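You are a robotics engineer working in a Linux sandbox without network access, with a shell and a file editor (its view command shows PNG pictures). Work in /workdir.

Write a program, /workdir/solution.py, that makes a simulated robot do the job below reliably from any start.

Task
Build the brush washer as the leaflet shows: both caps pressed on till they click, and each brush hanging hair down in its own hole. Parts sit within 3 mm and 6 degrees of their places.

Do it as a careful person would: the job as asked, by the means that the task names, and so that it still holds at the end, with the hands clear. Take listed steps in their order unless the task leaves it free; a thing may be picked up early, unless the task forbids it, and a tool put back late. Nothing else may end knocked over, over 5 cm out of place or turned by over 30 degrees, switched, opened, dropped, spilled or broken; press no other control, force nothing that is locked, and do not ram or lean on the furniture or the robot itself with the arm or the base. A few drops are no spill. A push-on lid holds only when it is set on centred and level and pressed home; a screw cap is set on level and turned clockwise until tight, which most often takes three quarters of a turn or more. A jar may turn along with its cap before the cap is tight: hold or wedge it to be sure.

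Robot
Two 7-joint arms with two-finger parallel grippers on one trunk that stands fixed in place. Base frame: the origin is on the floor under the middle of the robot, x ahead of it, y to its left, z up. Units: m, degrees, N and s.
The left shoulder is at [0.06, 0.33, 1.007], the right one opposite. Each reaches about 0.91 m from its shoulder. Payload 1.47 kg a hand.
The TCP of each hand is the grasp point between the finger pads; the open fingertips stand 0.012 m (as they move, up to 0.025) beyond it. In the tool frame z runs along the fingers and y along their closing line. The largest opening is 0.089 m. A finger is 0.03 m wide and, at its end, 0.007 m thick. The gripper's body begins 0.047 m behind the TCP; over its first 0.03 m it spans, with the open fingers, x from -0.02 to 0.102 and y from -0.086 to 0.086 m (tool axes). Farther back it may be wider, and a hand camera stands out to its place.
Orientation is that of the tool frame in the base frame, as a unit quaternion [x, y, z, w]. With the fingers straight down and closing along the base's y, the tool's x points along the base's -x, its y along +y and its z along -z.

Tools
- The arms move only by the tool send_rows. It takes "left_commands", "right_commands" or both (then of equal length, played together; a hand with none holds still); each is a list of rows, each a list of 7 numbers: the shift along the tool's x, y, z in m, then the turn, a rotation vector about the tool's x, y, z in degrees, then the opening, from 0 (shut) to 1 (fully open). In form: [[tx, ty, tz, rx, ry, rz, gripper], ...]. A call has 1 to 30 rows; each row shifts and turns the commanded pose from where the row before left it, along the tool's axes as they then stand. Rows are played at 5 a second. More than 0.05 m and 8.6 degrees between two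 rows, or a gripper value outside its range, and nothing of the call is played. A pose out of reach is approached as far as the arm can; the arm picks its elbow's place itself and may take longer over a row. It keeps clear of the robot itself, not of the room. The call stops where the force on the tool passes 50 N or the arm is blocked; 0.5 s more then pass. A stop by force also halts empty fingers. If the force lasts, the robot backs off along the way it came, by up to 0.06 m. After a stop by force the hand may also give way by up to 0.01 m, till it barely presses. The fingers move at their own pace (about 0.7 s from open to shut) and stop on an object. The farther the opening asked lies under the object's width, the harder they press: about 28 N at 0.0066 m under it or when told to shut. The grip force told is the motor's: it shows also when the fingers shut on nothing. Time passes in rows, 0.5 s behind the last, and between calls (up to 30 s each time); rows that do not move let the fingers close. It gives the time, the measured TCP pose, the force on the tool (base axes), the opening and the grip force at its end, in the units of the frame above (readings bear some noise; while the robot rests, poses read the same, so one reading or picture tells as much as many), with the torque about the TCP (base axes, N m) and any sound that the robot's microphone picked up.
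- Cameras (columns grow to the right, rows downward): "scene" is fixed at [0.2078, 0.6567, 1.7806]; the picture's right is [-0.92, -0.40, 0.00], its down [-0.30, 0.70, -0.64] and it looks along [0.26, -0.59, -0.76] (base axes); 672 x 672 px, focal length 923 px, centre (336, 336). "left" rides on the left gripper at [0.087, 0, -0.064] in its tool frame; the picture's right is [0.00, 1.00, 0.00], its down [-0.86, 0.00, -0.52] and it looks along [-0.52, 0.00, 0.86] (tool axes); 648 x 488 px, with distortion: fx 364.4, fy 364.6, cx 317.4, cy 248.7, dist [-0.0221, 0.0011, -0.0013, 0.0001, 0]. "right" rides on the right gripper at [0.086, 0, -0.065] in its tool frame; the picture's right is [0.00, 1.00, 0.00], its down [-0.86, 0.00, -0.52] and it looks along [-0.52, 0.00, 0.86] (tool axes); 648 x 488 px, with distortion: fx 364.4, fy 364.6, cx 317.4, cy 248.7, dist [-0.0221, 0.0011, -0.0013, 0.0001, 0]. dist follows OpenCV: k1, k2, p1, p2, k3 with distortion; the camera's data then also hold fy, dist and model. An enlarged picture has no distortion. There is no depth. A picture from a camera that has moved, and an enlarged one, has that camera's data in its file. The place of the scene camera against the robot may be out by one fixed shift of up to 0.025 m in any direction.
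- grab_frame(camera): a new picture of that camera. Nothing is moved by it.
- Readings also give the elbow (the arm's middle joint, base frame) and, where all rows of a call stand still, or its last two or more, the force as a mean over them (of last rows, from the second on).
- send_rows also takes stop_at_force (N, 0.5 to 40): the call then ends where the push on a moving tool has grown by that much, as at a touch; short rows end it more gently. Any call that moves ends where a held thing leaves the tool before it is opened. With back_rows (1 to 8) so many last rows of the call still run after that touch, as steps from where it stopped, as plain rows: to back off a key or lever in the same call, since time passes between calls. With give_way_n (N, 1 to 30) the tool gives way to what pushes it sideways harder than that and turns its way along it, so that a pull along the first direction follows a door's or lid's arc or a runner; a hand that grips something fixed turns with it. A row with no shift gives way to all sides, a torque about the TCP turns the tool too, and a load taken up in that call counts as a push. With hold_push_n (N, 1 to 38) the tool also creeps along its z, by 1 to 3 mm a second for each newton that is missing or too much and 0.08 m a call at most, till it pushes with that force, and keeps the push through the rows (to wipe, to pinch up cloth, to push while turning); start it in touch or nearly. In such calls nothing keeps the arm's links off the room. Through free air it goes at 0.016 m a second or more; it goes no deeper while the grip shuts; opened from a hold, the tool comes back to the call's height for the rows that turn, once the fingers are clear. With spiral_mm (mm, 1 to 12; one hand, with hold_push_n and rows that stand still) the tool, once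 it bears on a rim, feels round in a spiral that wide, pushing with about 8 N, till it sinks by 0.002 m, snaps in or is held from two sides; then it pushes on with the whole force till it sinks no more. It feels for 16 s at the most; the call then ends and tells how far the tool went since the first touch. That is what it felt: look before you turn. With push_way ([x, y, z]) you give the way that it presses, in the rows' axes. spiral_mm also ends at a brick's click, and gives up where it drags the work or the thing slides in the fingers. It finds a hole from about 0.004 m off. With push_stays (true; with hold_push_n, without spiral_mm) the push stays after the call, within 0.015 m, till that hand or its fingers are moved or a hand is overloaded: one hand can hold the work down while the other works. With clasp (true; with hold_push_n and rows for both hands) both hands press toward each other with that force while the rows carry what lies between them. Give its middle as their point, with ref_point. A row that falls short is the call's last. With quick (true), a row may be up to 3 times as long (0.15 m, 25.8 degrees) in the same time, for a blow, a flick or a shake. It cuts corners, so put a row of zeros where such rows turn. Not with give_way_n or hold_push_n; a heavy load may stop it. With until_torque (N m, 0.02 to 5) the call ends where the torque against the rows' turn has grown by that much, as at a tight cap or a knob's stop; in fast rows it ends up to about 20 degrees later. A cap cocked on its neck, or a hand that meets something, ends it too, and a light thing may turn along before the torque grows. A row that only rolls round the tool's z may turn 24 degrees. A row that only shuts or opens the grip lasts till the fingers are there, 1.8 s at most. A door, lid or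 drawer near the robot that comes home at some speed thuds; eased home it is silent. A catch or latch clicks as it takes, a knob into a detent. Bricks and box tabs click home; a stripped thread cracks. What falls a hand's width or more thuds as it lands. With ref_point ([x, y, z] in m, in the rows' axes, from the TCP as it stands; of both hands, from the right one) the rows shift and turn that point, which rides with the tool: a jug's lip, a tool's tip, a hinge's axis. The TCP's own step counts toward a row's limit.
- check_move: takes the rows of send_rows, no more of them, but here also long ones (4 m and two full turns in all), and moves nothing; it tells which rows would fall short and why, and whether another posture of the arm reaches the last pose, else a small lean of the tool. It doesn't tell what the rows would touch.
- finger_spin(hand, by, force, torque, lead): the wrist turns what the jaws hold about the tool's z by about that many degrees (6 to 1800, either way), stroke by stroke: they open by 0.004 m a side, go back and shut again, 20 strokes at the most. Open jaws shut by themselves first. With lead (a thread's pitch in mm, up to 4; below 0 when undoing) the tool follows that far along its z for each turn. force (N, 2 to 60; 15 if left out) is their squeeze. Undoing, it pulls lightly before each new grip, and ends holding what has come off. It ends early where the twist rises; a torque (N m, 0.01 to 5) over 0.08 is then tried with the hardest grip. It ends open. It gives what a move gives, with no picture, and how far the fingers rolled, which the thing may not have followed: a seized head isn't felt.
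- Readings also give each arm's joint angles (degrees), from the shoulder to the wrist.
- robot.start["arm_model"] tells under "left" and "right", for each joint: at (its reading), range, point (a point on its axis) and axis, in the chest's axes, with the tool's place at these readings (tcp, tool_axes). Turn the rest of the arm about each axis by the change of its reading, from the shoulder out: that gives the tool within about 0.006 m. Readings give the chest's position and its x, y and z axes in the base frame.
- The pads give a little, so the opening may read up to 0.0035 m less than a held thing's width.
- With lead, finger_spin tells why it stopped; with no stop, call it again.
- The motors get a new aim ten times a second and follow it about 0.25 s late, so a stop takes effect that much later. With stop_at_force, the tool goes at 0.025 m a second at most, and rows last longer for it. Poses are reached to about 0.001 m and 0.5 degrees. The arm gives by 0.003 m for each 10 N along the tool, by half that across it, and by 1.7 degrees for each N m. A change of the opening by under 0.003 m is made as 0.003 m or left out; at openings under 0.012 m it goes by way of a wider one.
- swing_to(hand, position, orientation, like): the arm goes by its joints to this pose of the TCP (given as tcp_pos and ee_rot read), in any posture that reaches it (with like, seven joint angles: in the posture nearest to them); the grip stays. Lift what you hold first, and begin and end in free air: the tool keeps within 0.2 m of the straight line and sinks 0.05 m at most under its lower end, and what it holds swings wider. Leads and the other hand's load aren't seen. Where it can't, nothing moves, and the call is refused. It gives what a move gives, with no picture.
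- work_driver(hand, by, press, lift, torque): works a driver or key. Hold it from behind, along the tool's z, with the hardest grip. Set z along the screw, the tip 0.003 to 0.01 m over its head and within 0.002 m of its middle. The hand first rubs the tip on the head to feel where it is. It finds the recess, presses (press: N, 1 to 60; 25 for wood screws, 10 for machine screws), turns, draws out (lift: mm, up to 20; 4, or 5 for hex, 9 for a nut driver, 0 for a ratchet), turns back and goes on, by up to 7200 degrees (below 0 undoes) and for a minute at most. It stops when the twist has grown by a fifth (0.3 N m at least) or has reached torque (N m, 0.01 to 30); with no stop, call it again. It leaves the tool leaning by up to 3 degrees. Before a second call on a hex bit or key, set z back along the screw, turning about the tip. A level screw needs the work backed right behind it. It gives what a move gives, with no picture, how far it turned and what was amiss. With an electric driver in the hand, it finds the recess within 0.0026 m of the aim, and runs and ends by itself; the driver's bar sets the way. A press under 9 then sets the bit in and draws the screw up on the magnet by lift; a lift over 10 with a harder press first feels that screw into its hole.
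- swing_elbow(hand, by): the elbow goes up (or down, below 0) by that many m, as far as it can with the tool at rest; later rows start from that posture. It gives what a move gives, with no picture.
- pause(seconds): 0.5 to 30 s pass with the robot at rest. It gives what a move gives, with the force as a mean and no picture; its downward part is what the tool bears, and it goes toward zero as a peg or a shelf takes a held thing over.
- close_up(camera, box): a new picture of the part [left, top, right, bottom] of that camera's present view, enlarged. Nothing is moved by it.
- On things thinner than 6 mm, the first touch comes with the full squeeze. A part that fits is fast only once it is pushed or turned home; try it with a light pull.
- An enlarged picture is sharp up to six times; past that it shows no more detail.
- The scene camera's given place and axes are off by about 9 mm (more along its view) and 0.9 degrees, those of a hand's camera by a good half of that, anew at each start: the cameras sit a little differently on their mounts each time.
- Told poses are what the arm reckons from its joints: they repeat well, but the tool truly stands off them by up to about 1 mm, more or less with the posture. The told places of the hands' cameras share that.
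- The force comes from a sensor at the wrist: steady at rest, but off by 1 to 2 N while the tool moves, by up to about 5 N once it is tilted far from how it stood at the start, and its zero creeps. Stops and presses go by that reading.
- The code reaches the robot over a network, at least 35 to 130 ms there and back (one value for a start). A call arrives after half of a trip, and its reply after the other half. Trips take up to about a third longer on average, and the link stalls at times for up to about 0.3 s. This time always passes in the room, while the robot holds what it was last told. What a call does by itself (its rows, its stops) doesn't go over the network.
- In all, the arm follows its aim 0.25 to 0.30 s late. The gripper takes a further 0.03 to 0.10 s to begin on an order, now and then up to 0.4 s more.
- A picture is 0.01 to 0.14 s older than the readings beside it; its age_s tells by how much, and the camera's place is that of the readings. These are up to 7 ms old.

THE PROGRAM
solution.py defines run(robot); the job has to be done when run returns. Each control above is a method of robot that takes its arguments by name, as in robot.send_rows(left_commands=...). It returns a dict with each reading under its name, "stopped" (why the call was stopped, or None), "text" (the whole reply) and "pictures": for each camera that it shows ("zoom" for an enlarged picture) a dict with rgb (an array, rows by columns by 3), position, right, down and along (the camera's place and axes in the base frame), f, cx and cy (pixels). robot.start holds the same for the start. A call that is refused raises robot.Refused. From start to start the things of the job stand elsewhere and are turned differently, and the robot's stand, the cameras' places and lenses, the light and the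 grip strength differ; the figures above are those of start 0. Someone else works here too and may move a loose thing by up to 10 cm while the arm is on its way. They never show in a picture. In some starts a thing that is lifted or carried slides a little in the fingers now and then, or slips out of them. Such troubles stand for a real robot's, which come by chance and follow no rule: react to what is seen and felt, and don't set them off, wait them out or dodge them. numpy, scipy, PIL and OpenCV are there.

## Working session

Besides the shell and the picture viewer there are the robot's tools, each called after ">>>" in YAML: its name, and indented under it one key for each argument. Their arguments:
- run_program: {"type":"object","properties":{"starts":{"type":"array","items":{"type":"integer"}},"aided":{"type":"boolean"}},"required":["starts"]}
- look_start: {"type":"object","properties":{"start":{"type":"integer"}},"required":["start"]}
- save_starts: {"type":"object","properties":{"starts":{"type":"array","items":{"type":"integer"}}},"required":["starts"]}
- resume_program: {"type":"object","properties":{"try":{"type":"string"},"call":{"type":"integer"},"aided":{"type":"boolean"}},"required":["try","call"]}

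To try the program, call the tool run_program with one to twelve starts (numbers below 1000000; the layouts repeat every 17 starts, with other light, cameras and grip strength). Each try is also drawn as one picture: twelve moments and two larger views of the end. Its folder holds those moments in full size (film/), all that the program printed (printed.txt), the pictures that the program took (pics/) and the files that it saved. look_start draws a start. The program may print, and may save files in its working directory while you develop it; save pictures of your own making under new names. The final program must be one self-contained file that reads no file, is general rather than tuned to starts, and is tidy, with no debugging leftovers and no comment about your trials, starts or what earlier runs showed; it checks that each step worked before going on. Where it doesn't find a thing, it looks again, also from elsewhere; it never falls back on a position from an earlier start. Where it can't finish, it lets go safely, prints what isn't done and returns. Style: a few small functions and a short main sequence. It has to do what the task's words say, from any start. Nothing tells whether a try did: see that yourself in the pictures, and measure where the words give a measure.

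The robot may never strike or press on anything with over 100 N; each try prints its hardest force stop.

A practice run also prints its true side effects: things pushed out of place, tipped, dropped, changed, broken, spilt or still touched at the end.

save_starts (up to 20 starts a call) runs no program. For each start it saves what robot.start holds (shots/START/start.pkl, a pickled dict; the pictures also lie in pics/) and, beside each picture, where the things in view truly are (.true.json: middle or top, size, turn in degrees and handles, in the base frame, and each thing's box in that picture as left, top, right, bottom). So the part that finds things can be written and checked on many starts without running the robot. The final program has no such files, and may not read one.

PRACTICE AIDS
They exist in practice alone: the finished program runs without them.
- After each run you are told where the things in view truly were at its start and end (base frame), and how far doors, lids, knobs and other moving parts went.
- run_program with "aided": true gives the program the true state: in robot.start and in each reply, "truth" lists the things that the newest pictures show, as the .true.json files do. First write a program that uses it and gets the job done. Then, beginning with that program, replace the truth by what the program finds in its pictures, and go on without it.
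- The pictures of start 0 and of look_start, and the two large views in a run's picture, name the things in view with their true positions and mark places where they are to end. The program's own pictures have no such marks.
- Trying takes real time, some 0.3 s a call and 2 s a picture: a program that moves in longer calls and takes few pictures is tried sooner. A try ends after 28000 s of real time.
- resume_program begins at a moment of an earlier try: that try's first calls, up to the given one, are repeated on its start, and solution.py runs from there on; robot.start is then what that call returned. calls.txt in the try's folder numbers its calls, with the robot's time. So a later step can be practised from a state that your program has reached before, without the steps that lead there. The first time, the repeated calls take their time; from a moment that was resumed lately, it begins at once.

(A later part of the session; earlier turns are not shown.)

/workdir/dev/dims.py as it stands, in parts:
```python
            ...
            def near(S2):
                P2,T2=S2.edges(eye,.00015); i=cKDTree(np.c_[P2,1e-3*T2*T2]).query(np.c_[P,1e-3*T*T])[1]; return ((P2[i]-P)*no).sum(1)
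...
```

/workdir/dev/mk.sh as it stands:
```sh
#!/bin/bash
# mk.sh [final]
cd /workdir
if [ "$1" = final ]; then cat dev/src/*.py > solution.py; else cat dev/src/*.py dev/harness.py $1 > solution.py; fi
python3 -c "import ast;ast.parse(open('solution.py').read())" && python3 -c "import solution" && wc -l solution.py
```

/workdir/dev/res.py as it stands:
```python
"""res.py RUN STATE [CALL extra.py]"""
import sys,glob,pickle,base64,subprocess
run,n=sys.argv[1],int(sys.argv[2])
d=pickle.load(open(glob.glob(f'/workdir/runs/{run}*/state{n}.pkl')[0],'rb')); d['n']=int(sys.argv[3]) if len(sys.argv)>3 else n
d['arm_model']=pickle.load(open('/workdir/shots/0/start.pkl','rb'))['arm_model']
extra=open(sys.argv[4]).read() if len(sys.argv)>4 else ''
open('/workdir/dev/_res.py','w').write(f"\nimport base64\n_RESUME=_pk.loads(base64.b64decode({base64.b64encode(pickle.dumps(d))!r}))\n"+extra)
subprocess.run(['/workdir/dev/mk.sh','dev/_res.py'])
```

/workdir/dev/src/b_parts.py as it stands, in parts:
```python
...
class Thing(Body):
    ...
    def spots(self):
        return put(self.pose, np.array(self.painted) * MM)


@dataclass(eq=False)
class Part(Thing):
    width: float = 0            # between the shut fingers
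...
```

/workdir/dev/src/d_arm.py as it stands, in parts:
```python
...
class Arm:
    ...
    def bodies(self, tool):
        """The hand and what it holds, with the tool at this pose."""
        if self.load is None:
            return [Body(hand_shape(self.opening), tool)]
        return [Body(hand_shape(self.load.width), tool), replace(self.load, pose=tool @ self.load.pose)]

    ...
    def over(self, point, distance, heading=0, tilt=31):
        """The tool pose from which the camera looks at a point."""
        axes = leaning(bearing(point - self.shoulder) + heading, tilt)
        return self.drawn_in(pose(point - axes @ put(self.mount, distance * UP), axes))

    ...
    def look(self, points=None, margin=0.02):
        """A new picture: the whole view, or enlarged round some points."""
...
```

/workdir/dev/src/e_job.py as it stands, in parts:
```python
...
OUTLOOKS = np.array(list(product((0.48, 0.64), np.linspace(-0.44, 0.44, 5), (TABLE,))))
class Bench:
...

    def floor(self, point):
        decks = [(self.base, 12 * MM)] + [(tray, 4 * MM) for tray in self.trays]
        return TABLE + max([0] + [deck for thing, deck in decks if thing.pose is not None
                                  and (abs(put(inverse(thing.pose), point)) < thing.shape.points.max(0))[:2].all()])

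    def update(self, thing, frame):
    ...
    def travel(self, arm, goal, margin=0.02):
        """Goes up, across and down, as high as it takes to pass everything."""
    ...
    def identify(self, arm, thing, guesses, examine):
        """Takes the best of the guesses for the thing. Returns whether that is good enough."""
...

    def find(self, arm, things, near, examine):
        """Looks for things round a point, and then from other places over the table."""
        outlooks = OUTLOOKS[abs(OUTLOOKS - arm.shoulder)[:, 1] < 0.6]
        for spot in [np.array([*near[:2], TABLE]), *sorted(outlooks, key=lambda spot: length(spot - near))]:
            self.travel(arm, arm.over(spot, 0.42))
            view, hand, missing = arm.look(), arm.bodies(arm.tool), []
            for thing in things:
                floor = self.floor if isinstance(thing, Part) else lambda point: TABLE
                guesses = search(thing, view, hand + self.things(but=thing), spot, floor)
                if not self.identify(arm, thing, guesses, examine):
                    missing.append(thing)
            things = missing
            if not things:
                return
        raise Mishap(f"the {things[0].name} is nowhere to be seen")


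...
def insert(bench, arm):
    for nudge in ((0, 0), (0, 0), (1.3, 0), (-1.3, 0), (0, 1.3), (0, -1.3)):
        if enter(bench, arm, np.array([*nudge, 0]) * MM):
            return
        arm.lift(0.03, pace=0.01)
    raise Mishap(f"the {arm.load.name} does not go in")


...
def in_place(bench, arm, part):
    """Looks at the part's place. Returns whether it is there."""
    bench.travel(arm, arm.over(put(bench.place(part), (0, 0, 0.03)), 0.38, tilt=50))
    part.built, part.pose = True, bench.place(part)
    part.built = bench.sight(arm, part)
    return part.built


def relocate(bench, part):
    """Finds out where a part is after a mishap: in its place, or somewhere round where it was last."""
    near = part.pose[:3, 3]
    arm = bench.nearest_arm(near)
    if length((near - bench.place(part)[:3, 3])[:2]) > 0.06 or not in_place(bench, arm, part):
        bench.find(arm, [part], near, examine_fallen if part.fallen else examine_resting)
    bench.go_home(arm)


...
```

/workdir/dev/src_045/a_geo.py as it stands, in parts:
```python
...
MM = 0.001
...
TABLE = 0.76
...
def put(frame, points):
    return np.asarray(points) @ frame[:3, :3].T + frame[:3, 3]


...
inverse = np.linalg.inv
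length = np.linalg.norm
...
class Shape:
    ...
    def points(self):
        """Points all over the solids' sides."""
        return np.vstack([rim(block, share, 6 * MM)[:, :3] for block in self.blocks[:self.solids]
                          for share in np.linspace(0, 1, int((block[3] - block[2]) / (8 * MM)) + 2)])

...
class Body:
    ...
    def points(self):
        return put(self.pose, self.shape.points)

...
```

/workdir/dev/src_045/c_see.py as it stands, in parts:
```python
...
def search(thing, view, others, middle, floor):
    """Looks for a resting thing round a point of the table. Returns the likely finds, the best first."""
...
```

View /workdir/out/a.png

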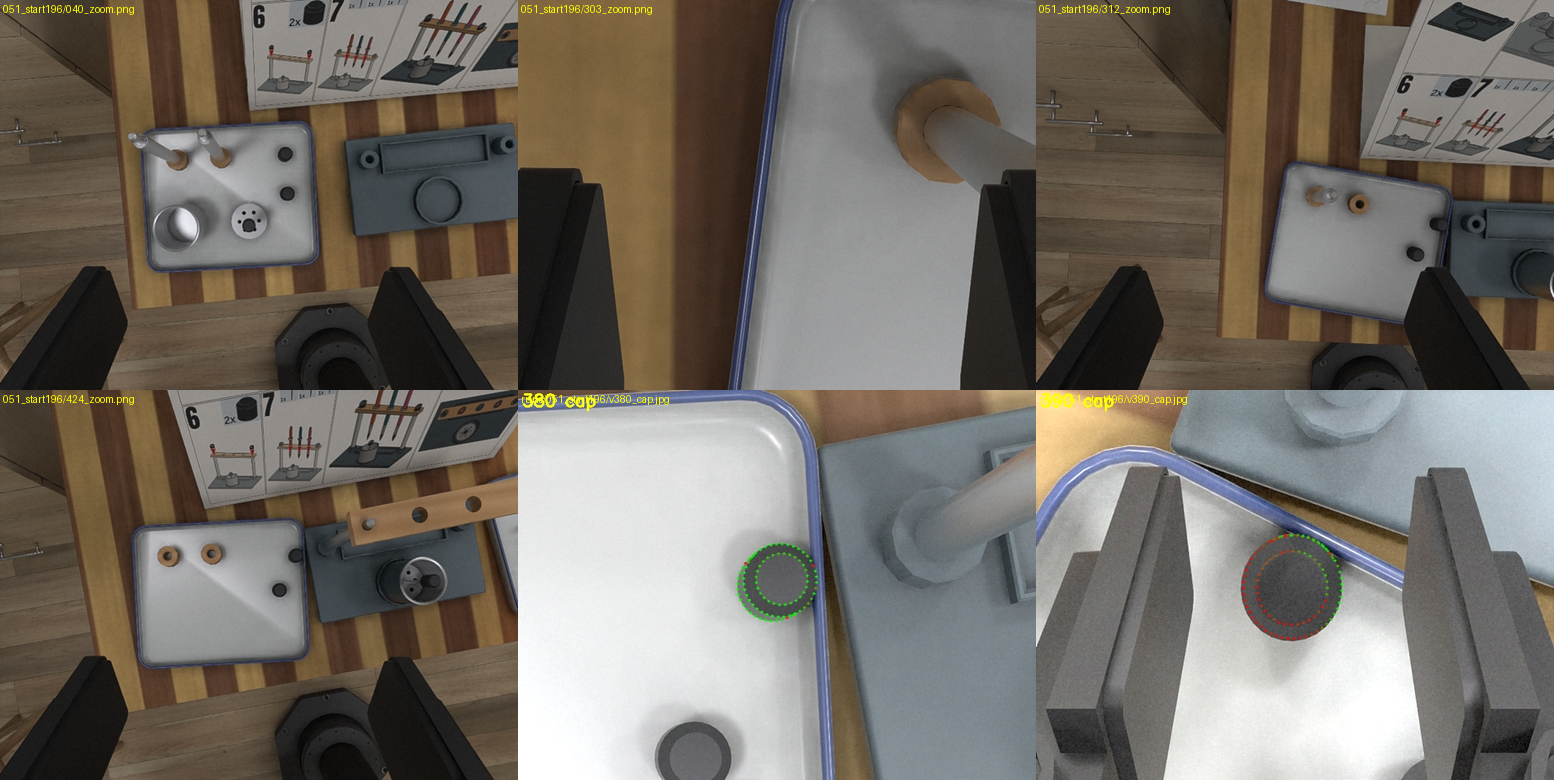

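```bash
cd /workdir; cat > /tmp/e.py <<'EOF'
import sys; sys.path.insert(0,'/workdir/dev'); from ed import *
sub('e',
('''    def floor(self, point):
        decks = [(self.base, 12 * MM)] + [(tray, 4 * MM) for tray in self.trays]
        return TABLE + max([0] + [deck for thing, deck in decks if thing.pose is not None
                                  and (abs(put(inverse(thing.pose), point)) < thing.shape.points.max(0))[:2].all()])
''','''    def floor(self, point):
        decks = [(self.base, 12 * MM)] + [(tray, 4 * MM) for tray in self.trays]
        return TABLE + max([0] + [deck for thing, deck in decks if thing.pose is not None and thing.is_under(point)])
'''),
('''    def find(self, arm, things, near, examine):
        """Looks for things round a point, and then from other places over the table."""
        outlooks = OUTLOOKS[abs(OUTLOOKS - arm.shoulder)[:, 1] < 0.6]
        for spot in [np.array([*near[:2], TABLE]), *sorted(outlooks, key=lambda spot: length(spot - near))]:
            self.travel(arm, arm.over(spot, 0.42))
            view, hand, missing = arm.look(), arm.bodies(arm.tool), []
            for thing in things:
                floor = self.floor if isinstance(thing, Part) else lambda point: TABLE
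                guesses = search(thing, view, hand + self.things(but=thing), spot, floor)
                if not self.identify(arm, thing, guesses, examine):
                    missing.append(thing)
            things = missing
            if not things:
''','''    def look_for(self, arm, things, near, examine):
        """Looks for things round a point. Returns those that are not there."""
        spot = np.array([*near[:2], TABLE])
        self.travel(arm, arm.over(spot, 0.42))
        view, hand, missing = arm.look(), arm.bodies(arm.tool), []
        for thing in things:
            floor = self.floor if isinstance(thing, Part) else lambda point: TABLE
            guesses = search(thing, view, hand + self.things(but=thing), spot, floor)
            if not self.identify(arm, thing, guesses, examine):
                missing.append(thing)
        return missing

    def find(self, arm, things, near, examine):
        """Looks for things round a point, and then from other places over the table."""
        outlooks = OUTLOOKS[abs(OUTLOOKS - arm.shoulder)[:, 1] < 0.6]
        for spot in [near, *sorted(outlooks, key=lambda spot: length(spot - near))]:
            things = self.look_for(arm, things, spot, examine)
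            if not things:
'''),
('''def relocate(bench, part):
''','''def check_tray(bench, arm):
    """Looks at the tray on this arm's side and, if that has been moved, for the parts that lay on it."""
    tray = bench.trays[bench.arms.index(arm)]
    parts = [part for part in bench.parts if tray.is_under(part.middle) and not part.fallen]
    before = tray.middle
    bench.look_for(arm, [tray], before, examine_resting)
    if length(tray.middle - before) > 5 * MM:
        bench.look_for(arm, parts, tray.middle, examine_resting)


def relocate(bench, part):
'''),
('''or not in_place(bench, arm, part):
''','''or not in_place(bench, arm, part):
        check_tray(bench, arm)
'''))
sub('b',
('''        return put(self.pose, np.array(self.painted) * MM)
''','''        return put(self.pose, np.array(self.painted) * MM)

    def is_under(self, point):
        return (abs(put(inverse(self.pose), point)) < self.shape.points.max(0))[:2].all()
'''))
EOF
python3 /tmp/e.py; python3 dev/res.py 051_start196 260 268
```

```text
1354 solution.py
```

>>> resume_program:
  try: "051_start196"
  call: 268
  aided: true

```text
start 196: the program ran to its end; ended at 1095 s after 497 calls; force stops 0; side effects: none; picture: runs/052_start196/film.png
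truly, at the start (base frame, m): washer base middle [0.697, 0.004, 0.774], turned -89.0 degrees; rinsing pot middle [0.667, 0.359, 0.792], turned -92.0 degrees; pot sieve middle [0.663, 0.269, 0.801], turned -92.0 degrees; washer post middle [0.757, 0.361, 0.845], turned -92.0 degrees; washer post middle [0.755, 0.301, 0.845], turned -92.0 degrees; brush rail middle [0.761, -0.259, 0.769], turned -85.0 degrees; orange brush middle [0.671, -0.269, 0.778], turned 5.0 degrees; teal brush middle [0.715, -0.265, 0.778], turned 5.0 degrees; pink brush middle [0.627, -0.273, 0.778], turned 5.0 degrees; post cap middle [0.751, 0.211, 0.772], turned -92.0 degrees; post cap middle [0.696, 0.213, 0.772], turned -92.0 degrees; washer part tray middle [0.699, 0.293, 0.77], turned -92.0 degrees; blank sheet middle [0.68, -0.51, 0.76], its own corners [[0.599, -0.433, 0.761], [0.611, -0.598, 0.761], [0.76, -0.587, 0.761], [0.749, -0.423, 0.761]], 100% lying open
truly, at the end (base frame, m): washer base middle [0.697, 0.003, 0.774], turned -90.0 degrees; rinsing pot middle [0.667, 0.003, 0.8], turned -112.0 degrees; pot sieve middle [0.667, 0.004, 0.813], turned -90.0 degrees; washer post middle [0.733, 0.098, 0.853], turned -114.0 degrees; washer post middle [0.734, -0.092, 0.853], turned -137.0 degrees; brush rail middle [0.734, 0.004, 0.918], turned -89.0 degrees; orange brush middle [0.733, 0.052, 0.9], turned 16.0 degrees; teal brush middle [0.734, 0.004, 0.9], turned 7.0 degrees; pink brush middle [0.734, -0.044, 0.9], turned 7.0 degrees; post cap middle [0.733, 0.098, 0.931], turned -66.0 degrees; post cap middle [0.734, -0.092, 0.931], turned -112.0 degrees; blank sheet middle [0.68, -0.51, 0.76], its own corners [[0.599, -0.433, 0.761], [0.611, -0.598, 0.761], [0.76,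 -0.587, 0.761], [0.749, -0.423, 0.761]], 100% lying open
truly, parts that move: brush drawer slides from 0 (shut) to 300 (open) mm: 0 at the start, 0 to 0 on the way, 0 at the end; tube drawer slides from 0 (shut) to 300 (open) mm: 0 at the start, 0 to 0 on the way, 0 at the end
Trying again: the post is not where it should be.
Trying again: no hand can reach the cap.
```

```bash
cd /workdir; grep -v "^\[[0-9]* [0-9]*s\]     " runs/052_start196/log2.txt | cut -c1-200 | grep -E "tray|PLAN|MISHAP|=====|FINAL|search|cap" | head -70
```

```text
[271 0s] ===== post
[272 0s] PLAN post left grip [0] head 0 roll 0.02 ext 0.501 crowd 0.0; head -15 roll -0.00 ext 0.512 crowd 0.0; 3.8s
[276 372s] MISHAP the post is not where it should be
[284 383s]   search tray 0.5s [695.8 252.7 760. ] [695.1 247.8 760. ] [656.  267.2 760. ] [710.8 245.9 760. ] [676.2 274.2 760. ] [671.7 235.8 760. ] [710.5 265.7 760. ] [697.7 267.9 760. ]
[286 385s]   see tray 0.77 at [695.7 252.6 760. ] moved [-0.  -0.1 -0. ] [ 0. -0.  0.] err [-0.3 -0.4 -1. ] tilt 0
[290 389s]   search post 0.3s [761.9 317.7 766. ] [856.2 236.2 762. ] [793.2 184.9 762.6] [855.3 177.1 762.6] [816.7 146.1 762.3] [792.6 191.7 763.2]
[292 391s]   search cap 0.2s [684.8 171.2 764. ] [728.1 140.  764. ] [848.9 204.2 760. ] [841.4 186.8 760. ] [849.1 222.1 760. ] [639.6 116.4 772. ] [843.3 138.1 760. ]
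[294 392s]   see cap 0.84 at [684.7 171.  764. ] moved [-0.2 -0.2 -0. ] [-0.   0.   3.1] err [-1.3 -1.  -0. ] tilt 0
[294 392s]   search cap 0.2s [728.1 140.  764. ] [848.9 204.2 760. ] [841.4 186.8 760. ] [849.1 222.1 760. ] [639.6 116.4 772. ] [843.3 138.1 760. ]
[296 394s]   see cap 0.85 at [728.  139.4 764. ] moved [-0.2 -0.6 -0. ] [-0.  -0.   0.1] err [-1.  -0.6 -0. ] tilt 0
[300 399s]   search post 0.4s [757.  324.9 766.3] [821.3 169.2 762.1] [693.  206.5 769.5] [740.6 214.4 766. ] [821.7 240.6 762.1] [821.3 246.6 762.1] [821.  209.8 762.5] [763.2 353.8 766.8]
[319 414s] PLAN post left grip [0] head 0 roll 0.00 ext 0.500 crowd 0.0; head -15 roll -0.00 ext 0.512 crowd 0.0; 7.1s
[351 464s] ===== rail
[352 464s] PLAN rail right grip [3] head 96 roll 0.10 ext 0.626 crowd 2.8; head 90 roll -0.00 ext 0.631 crowd 0.0; 1.2s
[392 523s] ===== cap
[393 523s] PLAN cap right grip [0] head 30 roll 0.00 ext 0.574 crowd 2.5; head 16 roll -0.00 ext 0.485 crowd 0.4; 3.3s
[397 541s]   see cap 0.82 at [685.4 170.4 764. ] moved [ 0.7 -0.5 -0. ] [-0. -0.  0.] err [-0.6 -1.6 -0. ] tilt 0
[400 546s]   see cap 0.76 at [685.2 170.6 764. ] moved [-0.2  0.2 -0. ] [ 0. -0.  0.] err [-0.8 -1.4 -0. ] tilt 0
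[405 552s] VANT cap [  0. -60.   0.]
[411 561s]   held cap 0.61 at [-17.4  -0.2  25.2] moved [-2.  -0.2 -0.2] [-0.1 -7.3 -0.1] err [-2.  -0.7 -1. ] tilt 0
[424 574s]   see cap 0.72 at [733.1 -91.9 923. ] moved [-0.7  1.   0. ] [-0.   0.   1.5] err [-0.9 -0.9 -2. ] tilt 0
[430 588s]   see cap 0.71 at [732.8 -92.1 923. ] moved [-0.6  1.   0. ] [-0.  -0.  -4.5] err [-1.2 -1.1 -2. ] tilt 0
[443 605s] ===== cap
[443 605s] MISHAP no hand can reach the cap
[447 614s]   see cap 0.10 at [730.4 102.5 923. ] moved [-1.4  3.9  0. ] [-0. -0. -0.] err [  1.4 -37.5 159. ] tilt 0
[451 619s]   search tray 0.5s [696.  252.5 760. ] [695.2 245.3 760. ] [656.  265.6 760. ] [676.6 273.5 760. ] [714.5 243.2 760. ] [671.5 235.4 760. ] [712.  264.5 760. ] [697.9 267.4 760. ]
[453 621s]   see tray 0.69 at [695.9 252.3 760. ] moved [-0.2 -0.2 -0. ] [-0. -0.  0.] err [-0.1 -0.7 -1. ] tilt 0
[455 622s]   see tray 0.70 at [695.9 252.4 760. ] moved [ 0.7  7.1 -0. ] [-0.  -0.  -0.1] err [-0.1 -0.6 -1. ] tilt 0
[459 627s]   search cap 0.2s [729.1 139.6 764. ] [847.5 215.6 760. ] [850.5  50.7 760. ] [845.4  24.1 760. ]
[461 629s]   see cap 0.87 at [728.7 139.7 764. ] moved [-0.4  0.1 -0. ] [-0. -0. -0.] err [-0.3 -0.3 -0. ] tilt 0
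[464 633s] PLAN cap left grip [0] head 268 roll -0.00 ext 0.599 crowd 4.2; head -29 roll -0.00 ext 0.483 crowd 0.5; 4.8s
[468 650s]   see cap 0.82 at [728.3 141.1 764. ] moved [-0.4  1.3 -0. ] [-0. -0.  3.] err [-0.7  1.1 -0. ] tilt 0
[471 655s]   see cap 0.70 at [727.7 141.7 764. ] moved [-0.6  0.6 -0. ] [ 0.  -0.   4.5] err [-1.3  1.7 -0. ] tilt 0
[477 661s] VANT cap [ 0. 60.  0.]
[483 668s]   held cap 0.56 at [-19.9   2.3  28.9] moved [-1.7  2.3  0.3] [0.  0.3 0. ] err [-1.   0.4 -1.9] tilt 0
[496 681s]   see cap 0.80 at [731.9  98.5 923. ] moved [-0.3 -0.3  0. ] [-0. -0.  3.] err [-1.1  0.5 -2. ] tilt 0
[502 696s]   see cap 0.73 at [731.9  97.5 923. ] moved [-0.6 -0.3  0. ] [ 0. -0. -0.] err [-1.1 -0.5 -2. ] tilt 0
[517 717s] ===== orange brush
[518 717s] PLAN orange brush right grip [0] head -85 roll 0.00 ext 0.549 crowd 3.4; head 10 roll -0.00 ext 0.504 crowd 0.2; 1.0s
[555 781s] ===== teal brush
[556 781s] PLAN teal brush right grip [0] head -84 roll 0.00 ext 0.593 crowd 3.2; head 0 roll -0.00 ext 0.488 crowd 0.2; 0.9s
[593 844s] ===== pink brush
[594 844s] PLAN pink brush right grip [1] head -85 roll 0.00 ext 0.503 crowd 2.4; head 1 roll -0.00 ext 0.457 crowd 0.2; 1.0s
[631 904s] FINAL before pot0.2 sie1.2 pos0.9 pos0.9 rai1.0 cap0.8 cap0.4 ora0.7 tea0.7 pin0.5
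[635 910s]   see cap 0.82 at [733.1 -91.2 923. ] moved [-0.9  0.4 -0. ] [-0. -0.  6.] err [-0.9 -0.2 -0. ] tilt 1
[637 912s]   see cap 0.84 at [731.5  98.5 923. ] moved [-1.1  0.2 -0. ] [ 0.  -0.   2.6] err [-0.5  0.5 -0. ] tilt 0
[654 938s]   see cap 0.81 at [733.9 -92.3 923. ] moved [-0.2 -0.4 -0. ] [-0.  -0.  -2.7] err [-0.1 -0.3 -0. ] tilt 0
[656 939s]   see cap 0.87 at [731.5  98.1 923. ] moved [-1.3  0.3 -0. ] [ 0. -0.  2.] err [-0.5  0.1 -0. ] tilt 0
[673 965s]   see cap 0.83 at [733.4 -91.4 923. ] moved [-0.9  0.4 -0. ] [-0.  -0.  -2.9] err [-0.6 -0.4 -0. ] tilt 1
[675 967s]   see cap 0.86 at [732.5  99.6 923. ] moved [-0.7  1.3 -0. ] [-0.  -0.   3.2] err [ 0.5  0.6 -0. ] tilt 1
[692 993s]   see cap 0.82 at [733.5 -92.7 923. ] moved [-0.6 -0.7 -0. ] [-0.  -0.  -4.8] err [-0.5 -0.7 -0. ] tilt 0
[694 995s]   see cap 0.85 at [730.9  98.7 923. ] moved [-1.9  0.7 -0. ] [ 0.  -0.  -1.7] err [-0.1 -0.3 -0. ] tilt 1
[711 1021s]   see cap 0.83 at [733.1 -93.3 923. ] moved [-1.2 -1.3 -0. ] [ 0.  -0.  -2.7] err [ 0.1 -0.3 -0. ] tilt 1
[713 1022s]   see cap 0.85 at [732.7  98.1 923. ] moved [-0.4  0.1 -0. ] [ 0.  -0.  -0.5] err [-0.3  0.1 -0. ] tilt 0
[730 1049s]   see cap 0.81 at [733.9 -92.5 923. ] moved [-0.3 -0.5 -0. ] [-0.  -0.   3.3] err [-0.1 -0.5 -0. ] tilt 0
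[732 1051s]   see cap 0.85 at [732.5  98.1 923. ] moved [-0.4  0.1 -0. ] [ 0.  -0.   0.9] err [-0.5  0.1 -0. ] tilt 0
[735 1056s] FINAL after  pot0.2 sie1.2 pos0.7 pos0.8 rai1.3 cap0.4 cap0.7 ora0.8 tea1.3 pin1.0
[747 1071s]   see cap 0.79 at [734.4 -91.7 923. ] moved [ 0.3 -0.3 -0. ] [ 0.  -0.   1.5] err [ 0.4  0.3 -0. ] tilt 0
[751 1075s]   see cap 0.76 at [732.6  98.4 923. ] moved [ 0.3 -0.5 -0. ] [ 0. -0. -6.] err [-0.4  0.4 -0. ] tilt 0
```

```bash
cd /workdir; cat runs/051_start193/printed.txt | head; grep -v "^\[[0-9]* [0-9]*s\]     " runs/051_start193/log2.txt | cut -c1-200 | sed -n '/===== rail/,$p' | head -40; ls runs/*166* -d
```

```text
Trying again: the pot is not where it should be.
Trying again: the rail slipped out of the fingers.
Trying again: the rail is nowhere to be seen.
Trying again: the rail is nowhere to be seen.
Trying again: the rail is nowhere to be seen.
Trying again: the rail is nowhere to be seen.
Trying again: the rail is nowhere to be seen.
Stopped: the rail could not be put on. Not done: ['rail', 'cap', 'cap', 'orange brush', 'teal brush', 'pink brush']
[304 414s] ===== rail
[305 414s] PLAN rail right grip [2] head 93 roll 0.10 ext 0.622 crowd 2.7; head 86 roll -0.00 ext 0.633 crowd 0.0; 1.6s
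[309 429s]   see rail 0.63 at [ 764. -344.  764.] moved [-0.9 -0.4  0. ] [-0. -0. -0.] err [-0. -0.  0.] tilt 0
[312 434s]   see rail 0.57 at [ 764.  -344.3  764. ] moved [ 0.1 -0.3  0. ] [-0. -0.  0.] err [ 0.  -0.3  0. ] tilt 0
[317 439s] VANT rail [-40.   0.   0.]
[318 443s] DROP rail 0 of 1
[320 446s] MISHAP the rail slipped out of the fingers
[329 460s]   see base 0.34 at [700.8 -35.6 760. ] moved [-0.1 -0.3 -0. ] [0. 0. 0.] err [ 0.8 -0.6  0. ] tilt 0
[329 460s]   see rail 0.12 at [747.  -33.1 913. ] moved [10.3  4.8  0. ] [-0.  -0.   3.7] err [ 38.    4.9 131. ] tilt 90
[333 464s]   search rail 0.9s [709.7 130.4 760. ] [664.4 130.2 760. ] [802.6  91.1 760. ] [678.4 130.2 760. ] [802.5   7.2 760. ] [709.8 100.6 760. ]
[335 466s]   see rail 0.29 at [709.6 129.3 760. ] moved [-0.  -1.1 -0. ] [-0.  -0.   1.2] err [  0.6 167.3 -22. ] tilt 90
[335 466s]   see rail 0.31 at [709.7 130.5 756.8] moved [-0.   0.1 -3.2] [-3.3 -2.7 -0.5] err [  0.4 168.8 -25.2] tilt 90
[337 468s]   see rail 0.22 at [662.9 131.5 760. ] moved [-1.5  1.3 -0. ] [ 0. -0. -1.] err [-46.1 169.5 -22. ] tilt 90
[337 468s]   see rail 0.29 at [666.9 124.8 771.2] moved [ 2.5 -5.4 11.2] [-1.7  0.   0.2] err [-42.1 162.9 -10.8] tilt 90
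[339 470s]   see rail 0.28 at [802.8  91.2 760. ] moved [ 0.2  0.1 -0. ] [ 0. -0. -0.] err [ 93.8 129.2 -22. ] tilt 90
[339 470s]   see rail 0.30 at [803.7  91.7 756.7] moved [ 1.2  0.6 -3.3] [ 1.4 -0.2  0.4] err [ 94.7 129.5 -25.3] tilt 90
[341 472s]   see rail 0.19 at [681.8 133.3 760. ] moved [ 3.4  3.1 -0. ] [ 0.  -0.   0.3] err [-27.2 171.3 -22. ] tilt 90
[341 472s]   see rail 0.24 at [667.7 127.  772.3] moved [-10.7  -3.2  12.3] [ 1.4  0.8 -0.9] err [-41.2 164.9  -9.7] tilt 90
[343 474s]   see rail 0.13 at [786.8   6.3 760. ] moved [-15.7  -0.9   0. ] [ 0.  -0.  -3.1] err [ 77.8  44.3 -22. ] tilt 90
[343 474s]   see rail 0.21 at [801.7   6.8 763.6] moved [-0.8 -0.4  3.6] [0.1 0.2 0.1] err [ 92.8  44.8 -18.4] tilt 90
[345 476s]   see rail 0.18 at [709.8 100.6 760. ] moved [ 0. -0.  0.] [ 0.  -0.   0.1] err [  0.8 138.6 -22. ] tilt 90
[345 476s]   see rail 0.22 at [711.5 102.8 754.2] moved [ 1.7  2.2 -5.8] [0.5 0.  0.1] err [  2.5 140.7 -27.8] tilt 90
[349 480s]   search rail 3.2s [662.1 131.5 760. ] [708.8 131.3 760. ]
[351 482s]   see rail 0.24 at [661.5 132.9 760. ] moved [-0.6  1.4 -0. ] [0.  0.  0.9] err [-47.5 170.9 -22. ] tilt 90
[351 482s]   see rail 0.26 at [663.3 130.2 768.8] moved [ 1.2 -1.3  8.8] [ 3.7 -0.1  0.5] err [-45.7 167.9 -13.2] tilt 90
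[353 484s]   see rail 0.23 at [708.6 131.2 760. ] moved [-0.2 -0.1  0. ] [ 0.  -0.  -0.3] err [ -0.4 169.2 -22. ] tilt 90
[353 484s]   see rail 0.27 at [707.8 131.8 761.5] moved [-1.   0.5  1.5] [ 3.1 -0.5 -0.1] err [ -1.3 169.5 -20.5] tilt 90
[357 489s]   search rail 1.5s
[361 495s]   search rail 1.1s [565.   91.6 760. ] [658.2 101.2 760. ] [565.1 128.6 760. ] [627.2 101.2 760. ] [617.9 -39.8 760. ]
[363 497s]   see rail 0.21 at [565.   91.4 760. ] moved [ 0.  -0.2  0. ] [ 0.  -0.   0.3] err [-144.   129.4  -22. ] tilt 90
[363 497s]   see rail 0.23 at [565.4  91.3 760.6] moved [ 0.4 -0.3  0.6] [-0.1 -3.5 -0.1] err [-144.   129.4  -21.4] tilt 90
[365 499s]   see rail 0.16 at [659.1 101.4 760. ] moved [ 0.9  0.2 -0. ] [-0.   0.   0.1] err [-49.9 139.4 -22. ] tilt 90
[365 499s]   see rail 0.19 at [659.9 101.3 756.2] moved [ 1.7  0.  -3.8] [-0.2 -3.  -0.9] err [-49.4 139.3 -25.8] tilt 90
[367 501s]   see rail 0.17 at [565.  127.8 760. ] moved [-0.1 -0.8 -0. ] [ 0.  -0.  -0.1] err [-144.   165.8  -22. ] tilt 90
[367 501s]   see rail 0.22 at [563.  126.7 775.7] moved [-2.1 -1.9 15.7] [ 0.5 -5.9 -0.1] err [-146.5  164.7   -6.3] tilt 90
[369 503s]   see rail 0.13 at [627.7 100.9 760. ] moved [ 0.4 -0.4  0. ] [-0.  -0.   0.2] err [-81.3 138.9 -22. ] tilt 90
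[369 503s]   see rail 0.15 at [647.  101.8 756.8] moved [19.8  0.5 -3.2] [ 0.  -1.5 -0.5] err [-62.1 139.8 -25.2] tilt 90
[371 505s]   see rail 0.15 at [618. -41. 760.] moved [ 0.  -1.2 -0. ] [ 0.  -0.   0.3] err [-91.  -3. -22.] tilt 90
[371 505s]   see rail 0.16 at [641.1 -37.3 778.1] moved [23.2  2.5 18.1] [-0.1  1.2 -0. ] err [-67.8   0.7  -3.9] tilt 90
[375 510s]   search rail 0.9s [802.1  96.7 760. ]
runs/040_start166
```

View /workdir/runs/051_start193/film.png

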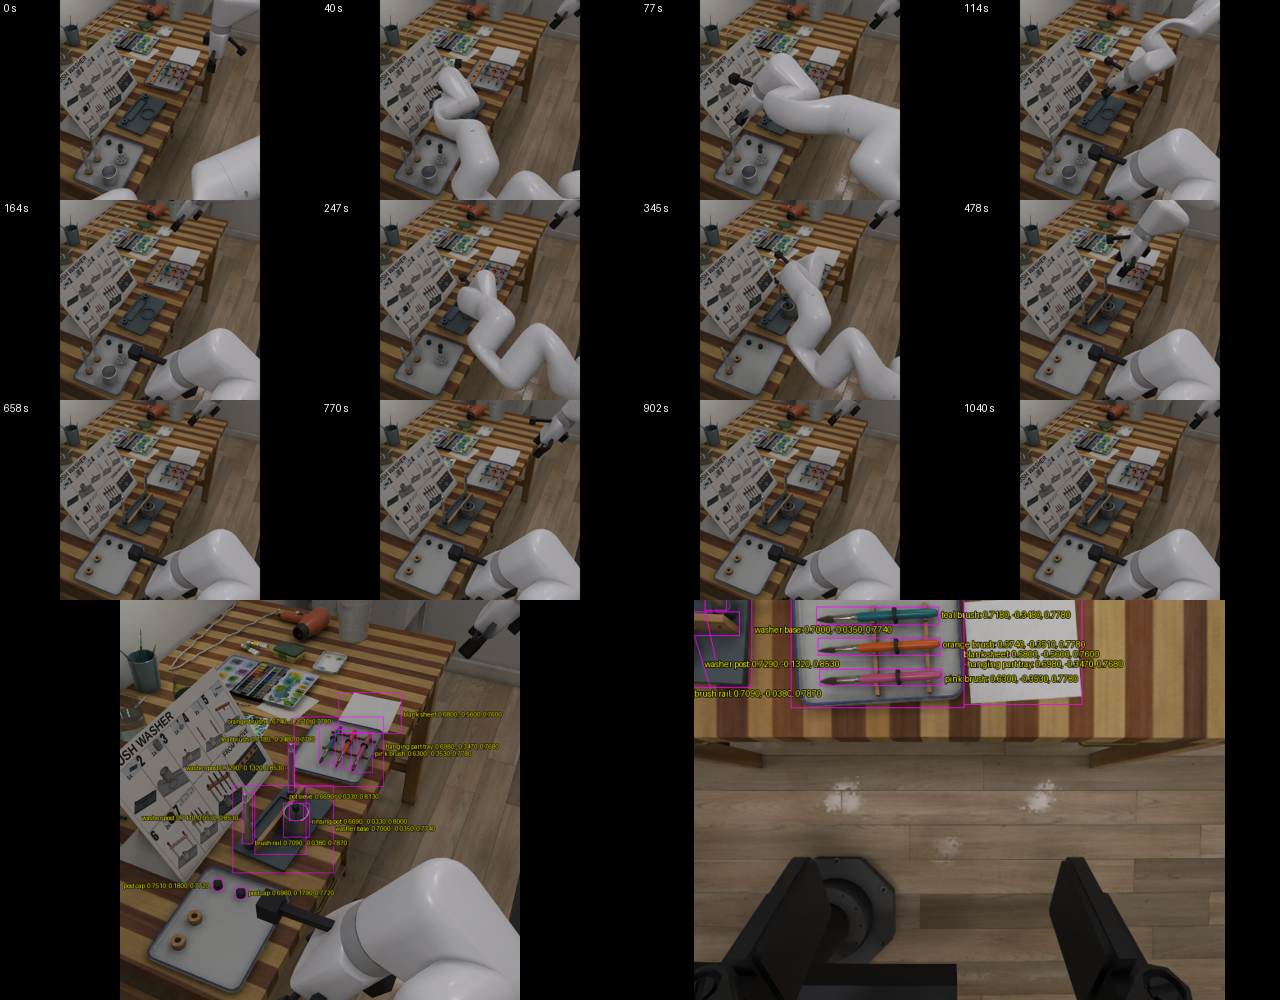

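```bash
cd /workdir; dev/mk.sh final; awk 'length>120' solution.py | wc -l; grep -nE "open\(|pickle|truth|LOG|print\(" solution.py; python3 -m pyflakes solution.py 2>&1 | head; cp -r dev/src dev/src_053
```

```text
1240 solution.py
0
1214:            print(f"Trying again: {trouble}.")
1239:        print(f"Stopped: {trouble}. Not done:", [part.name for part in bench.parts if not part.built])
python3.13: No module named pyflakes
```

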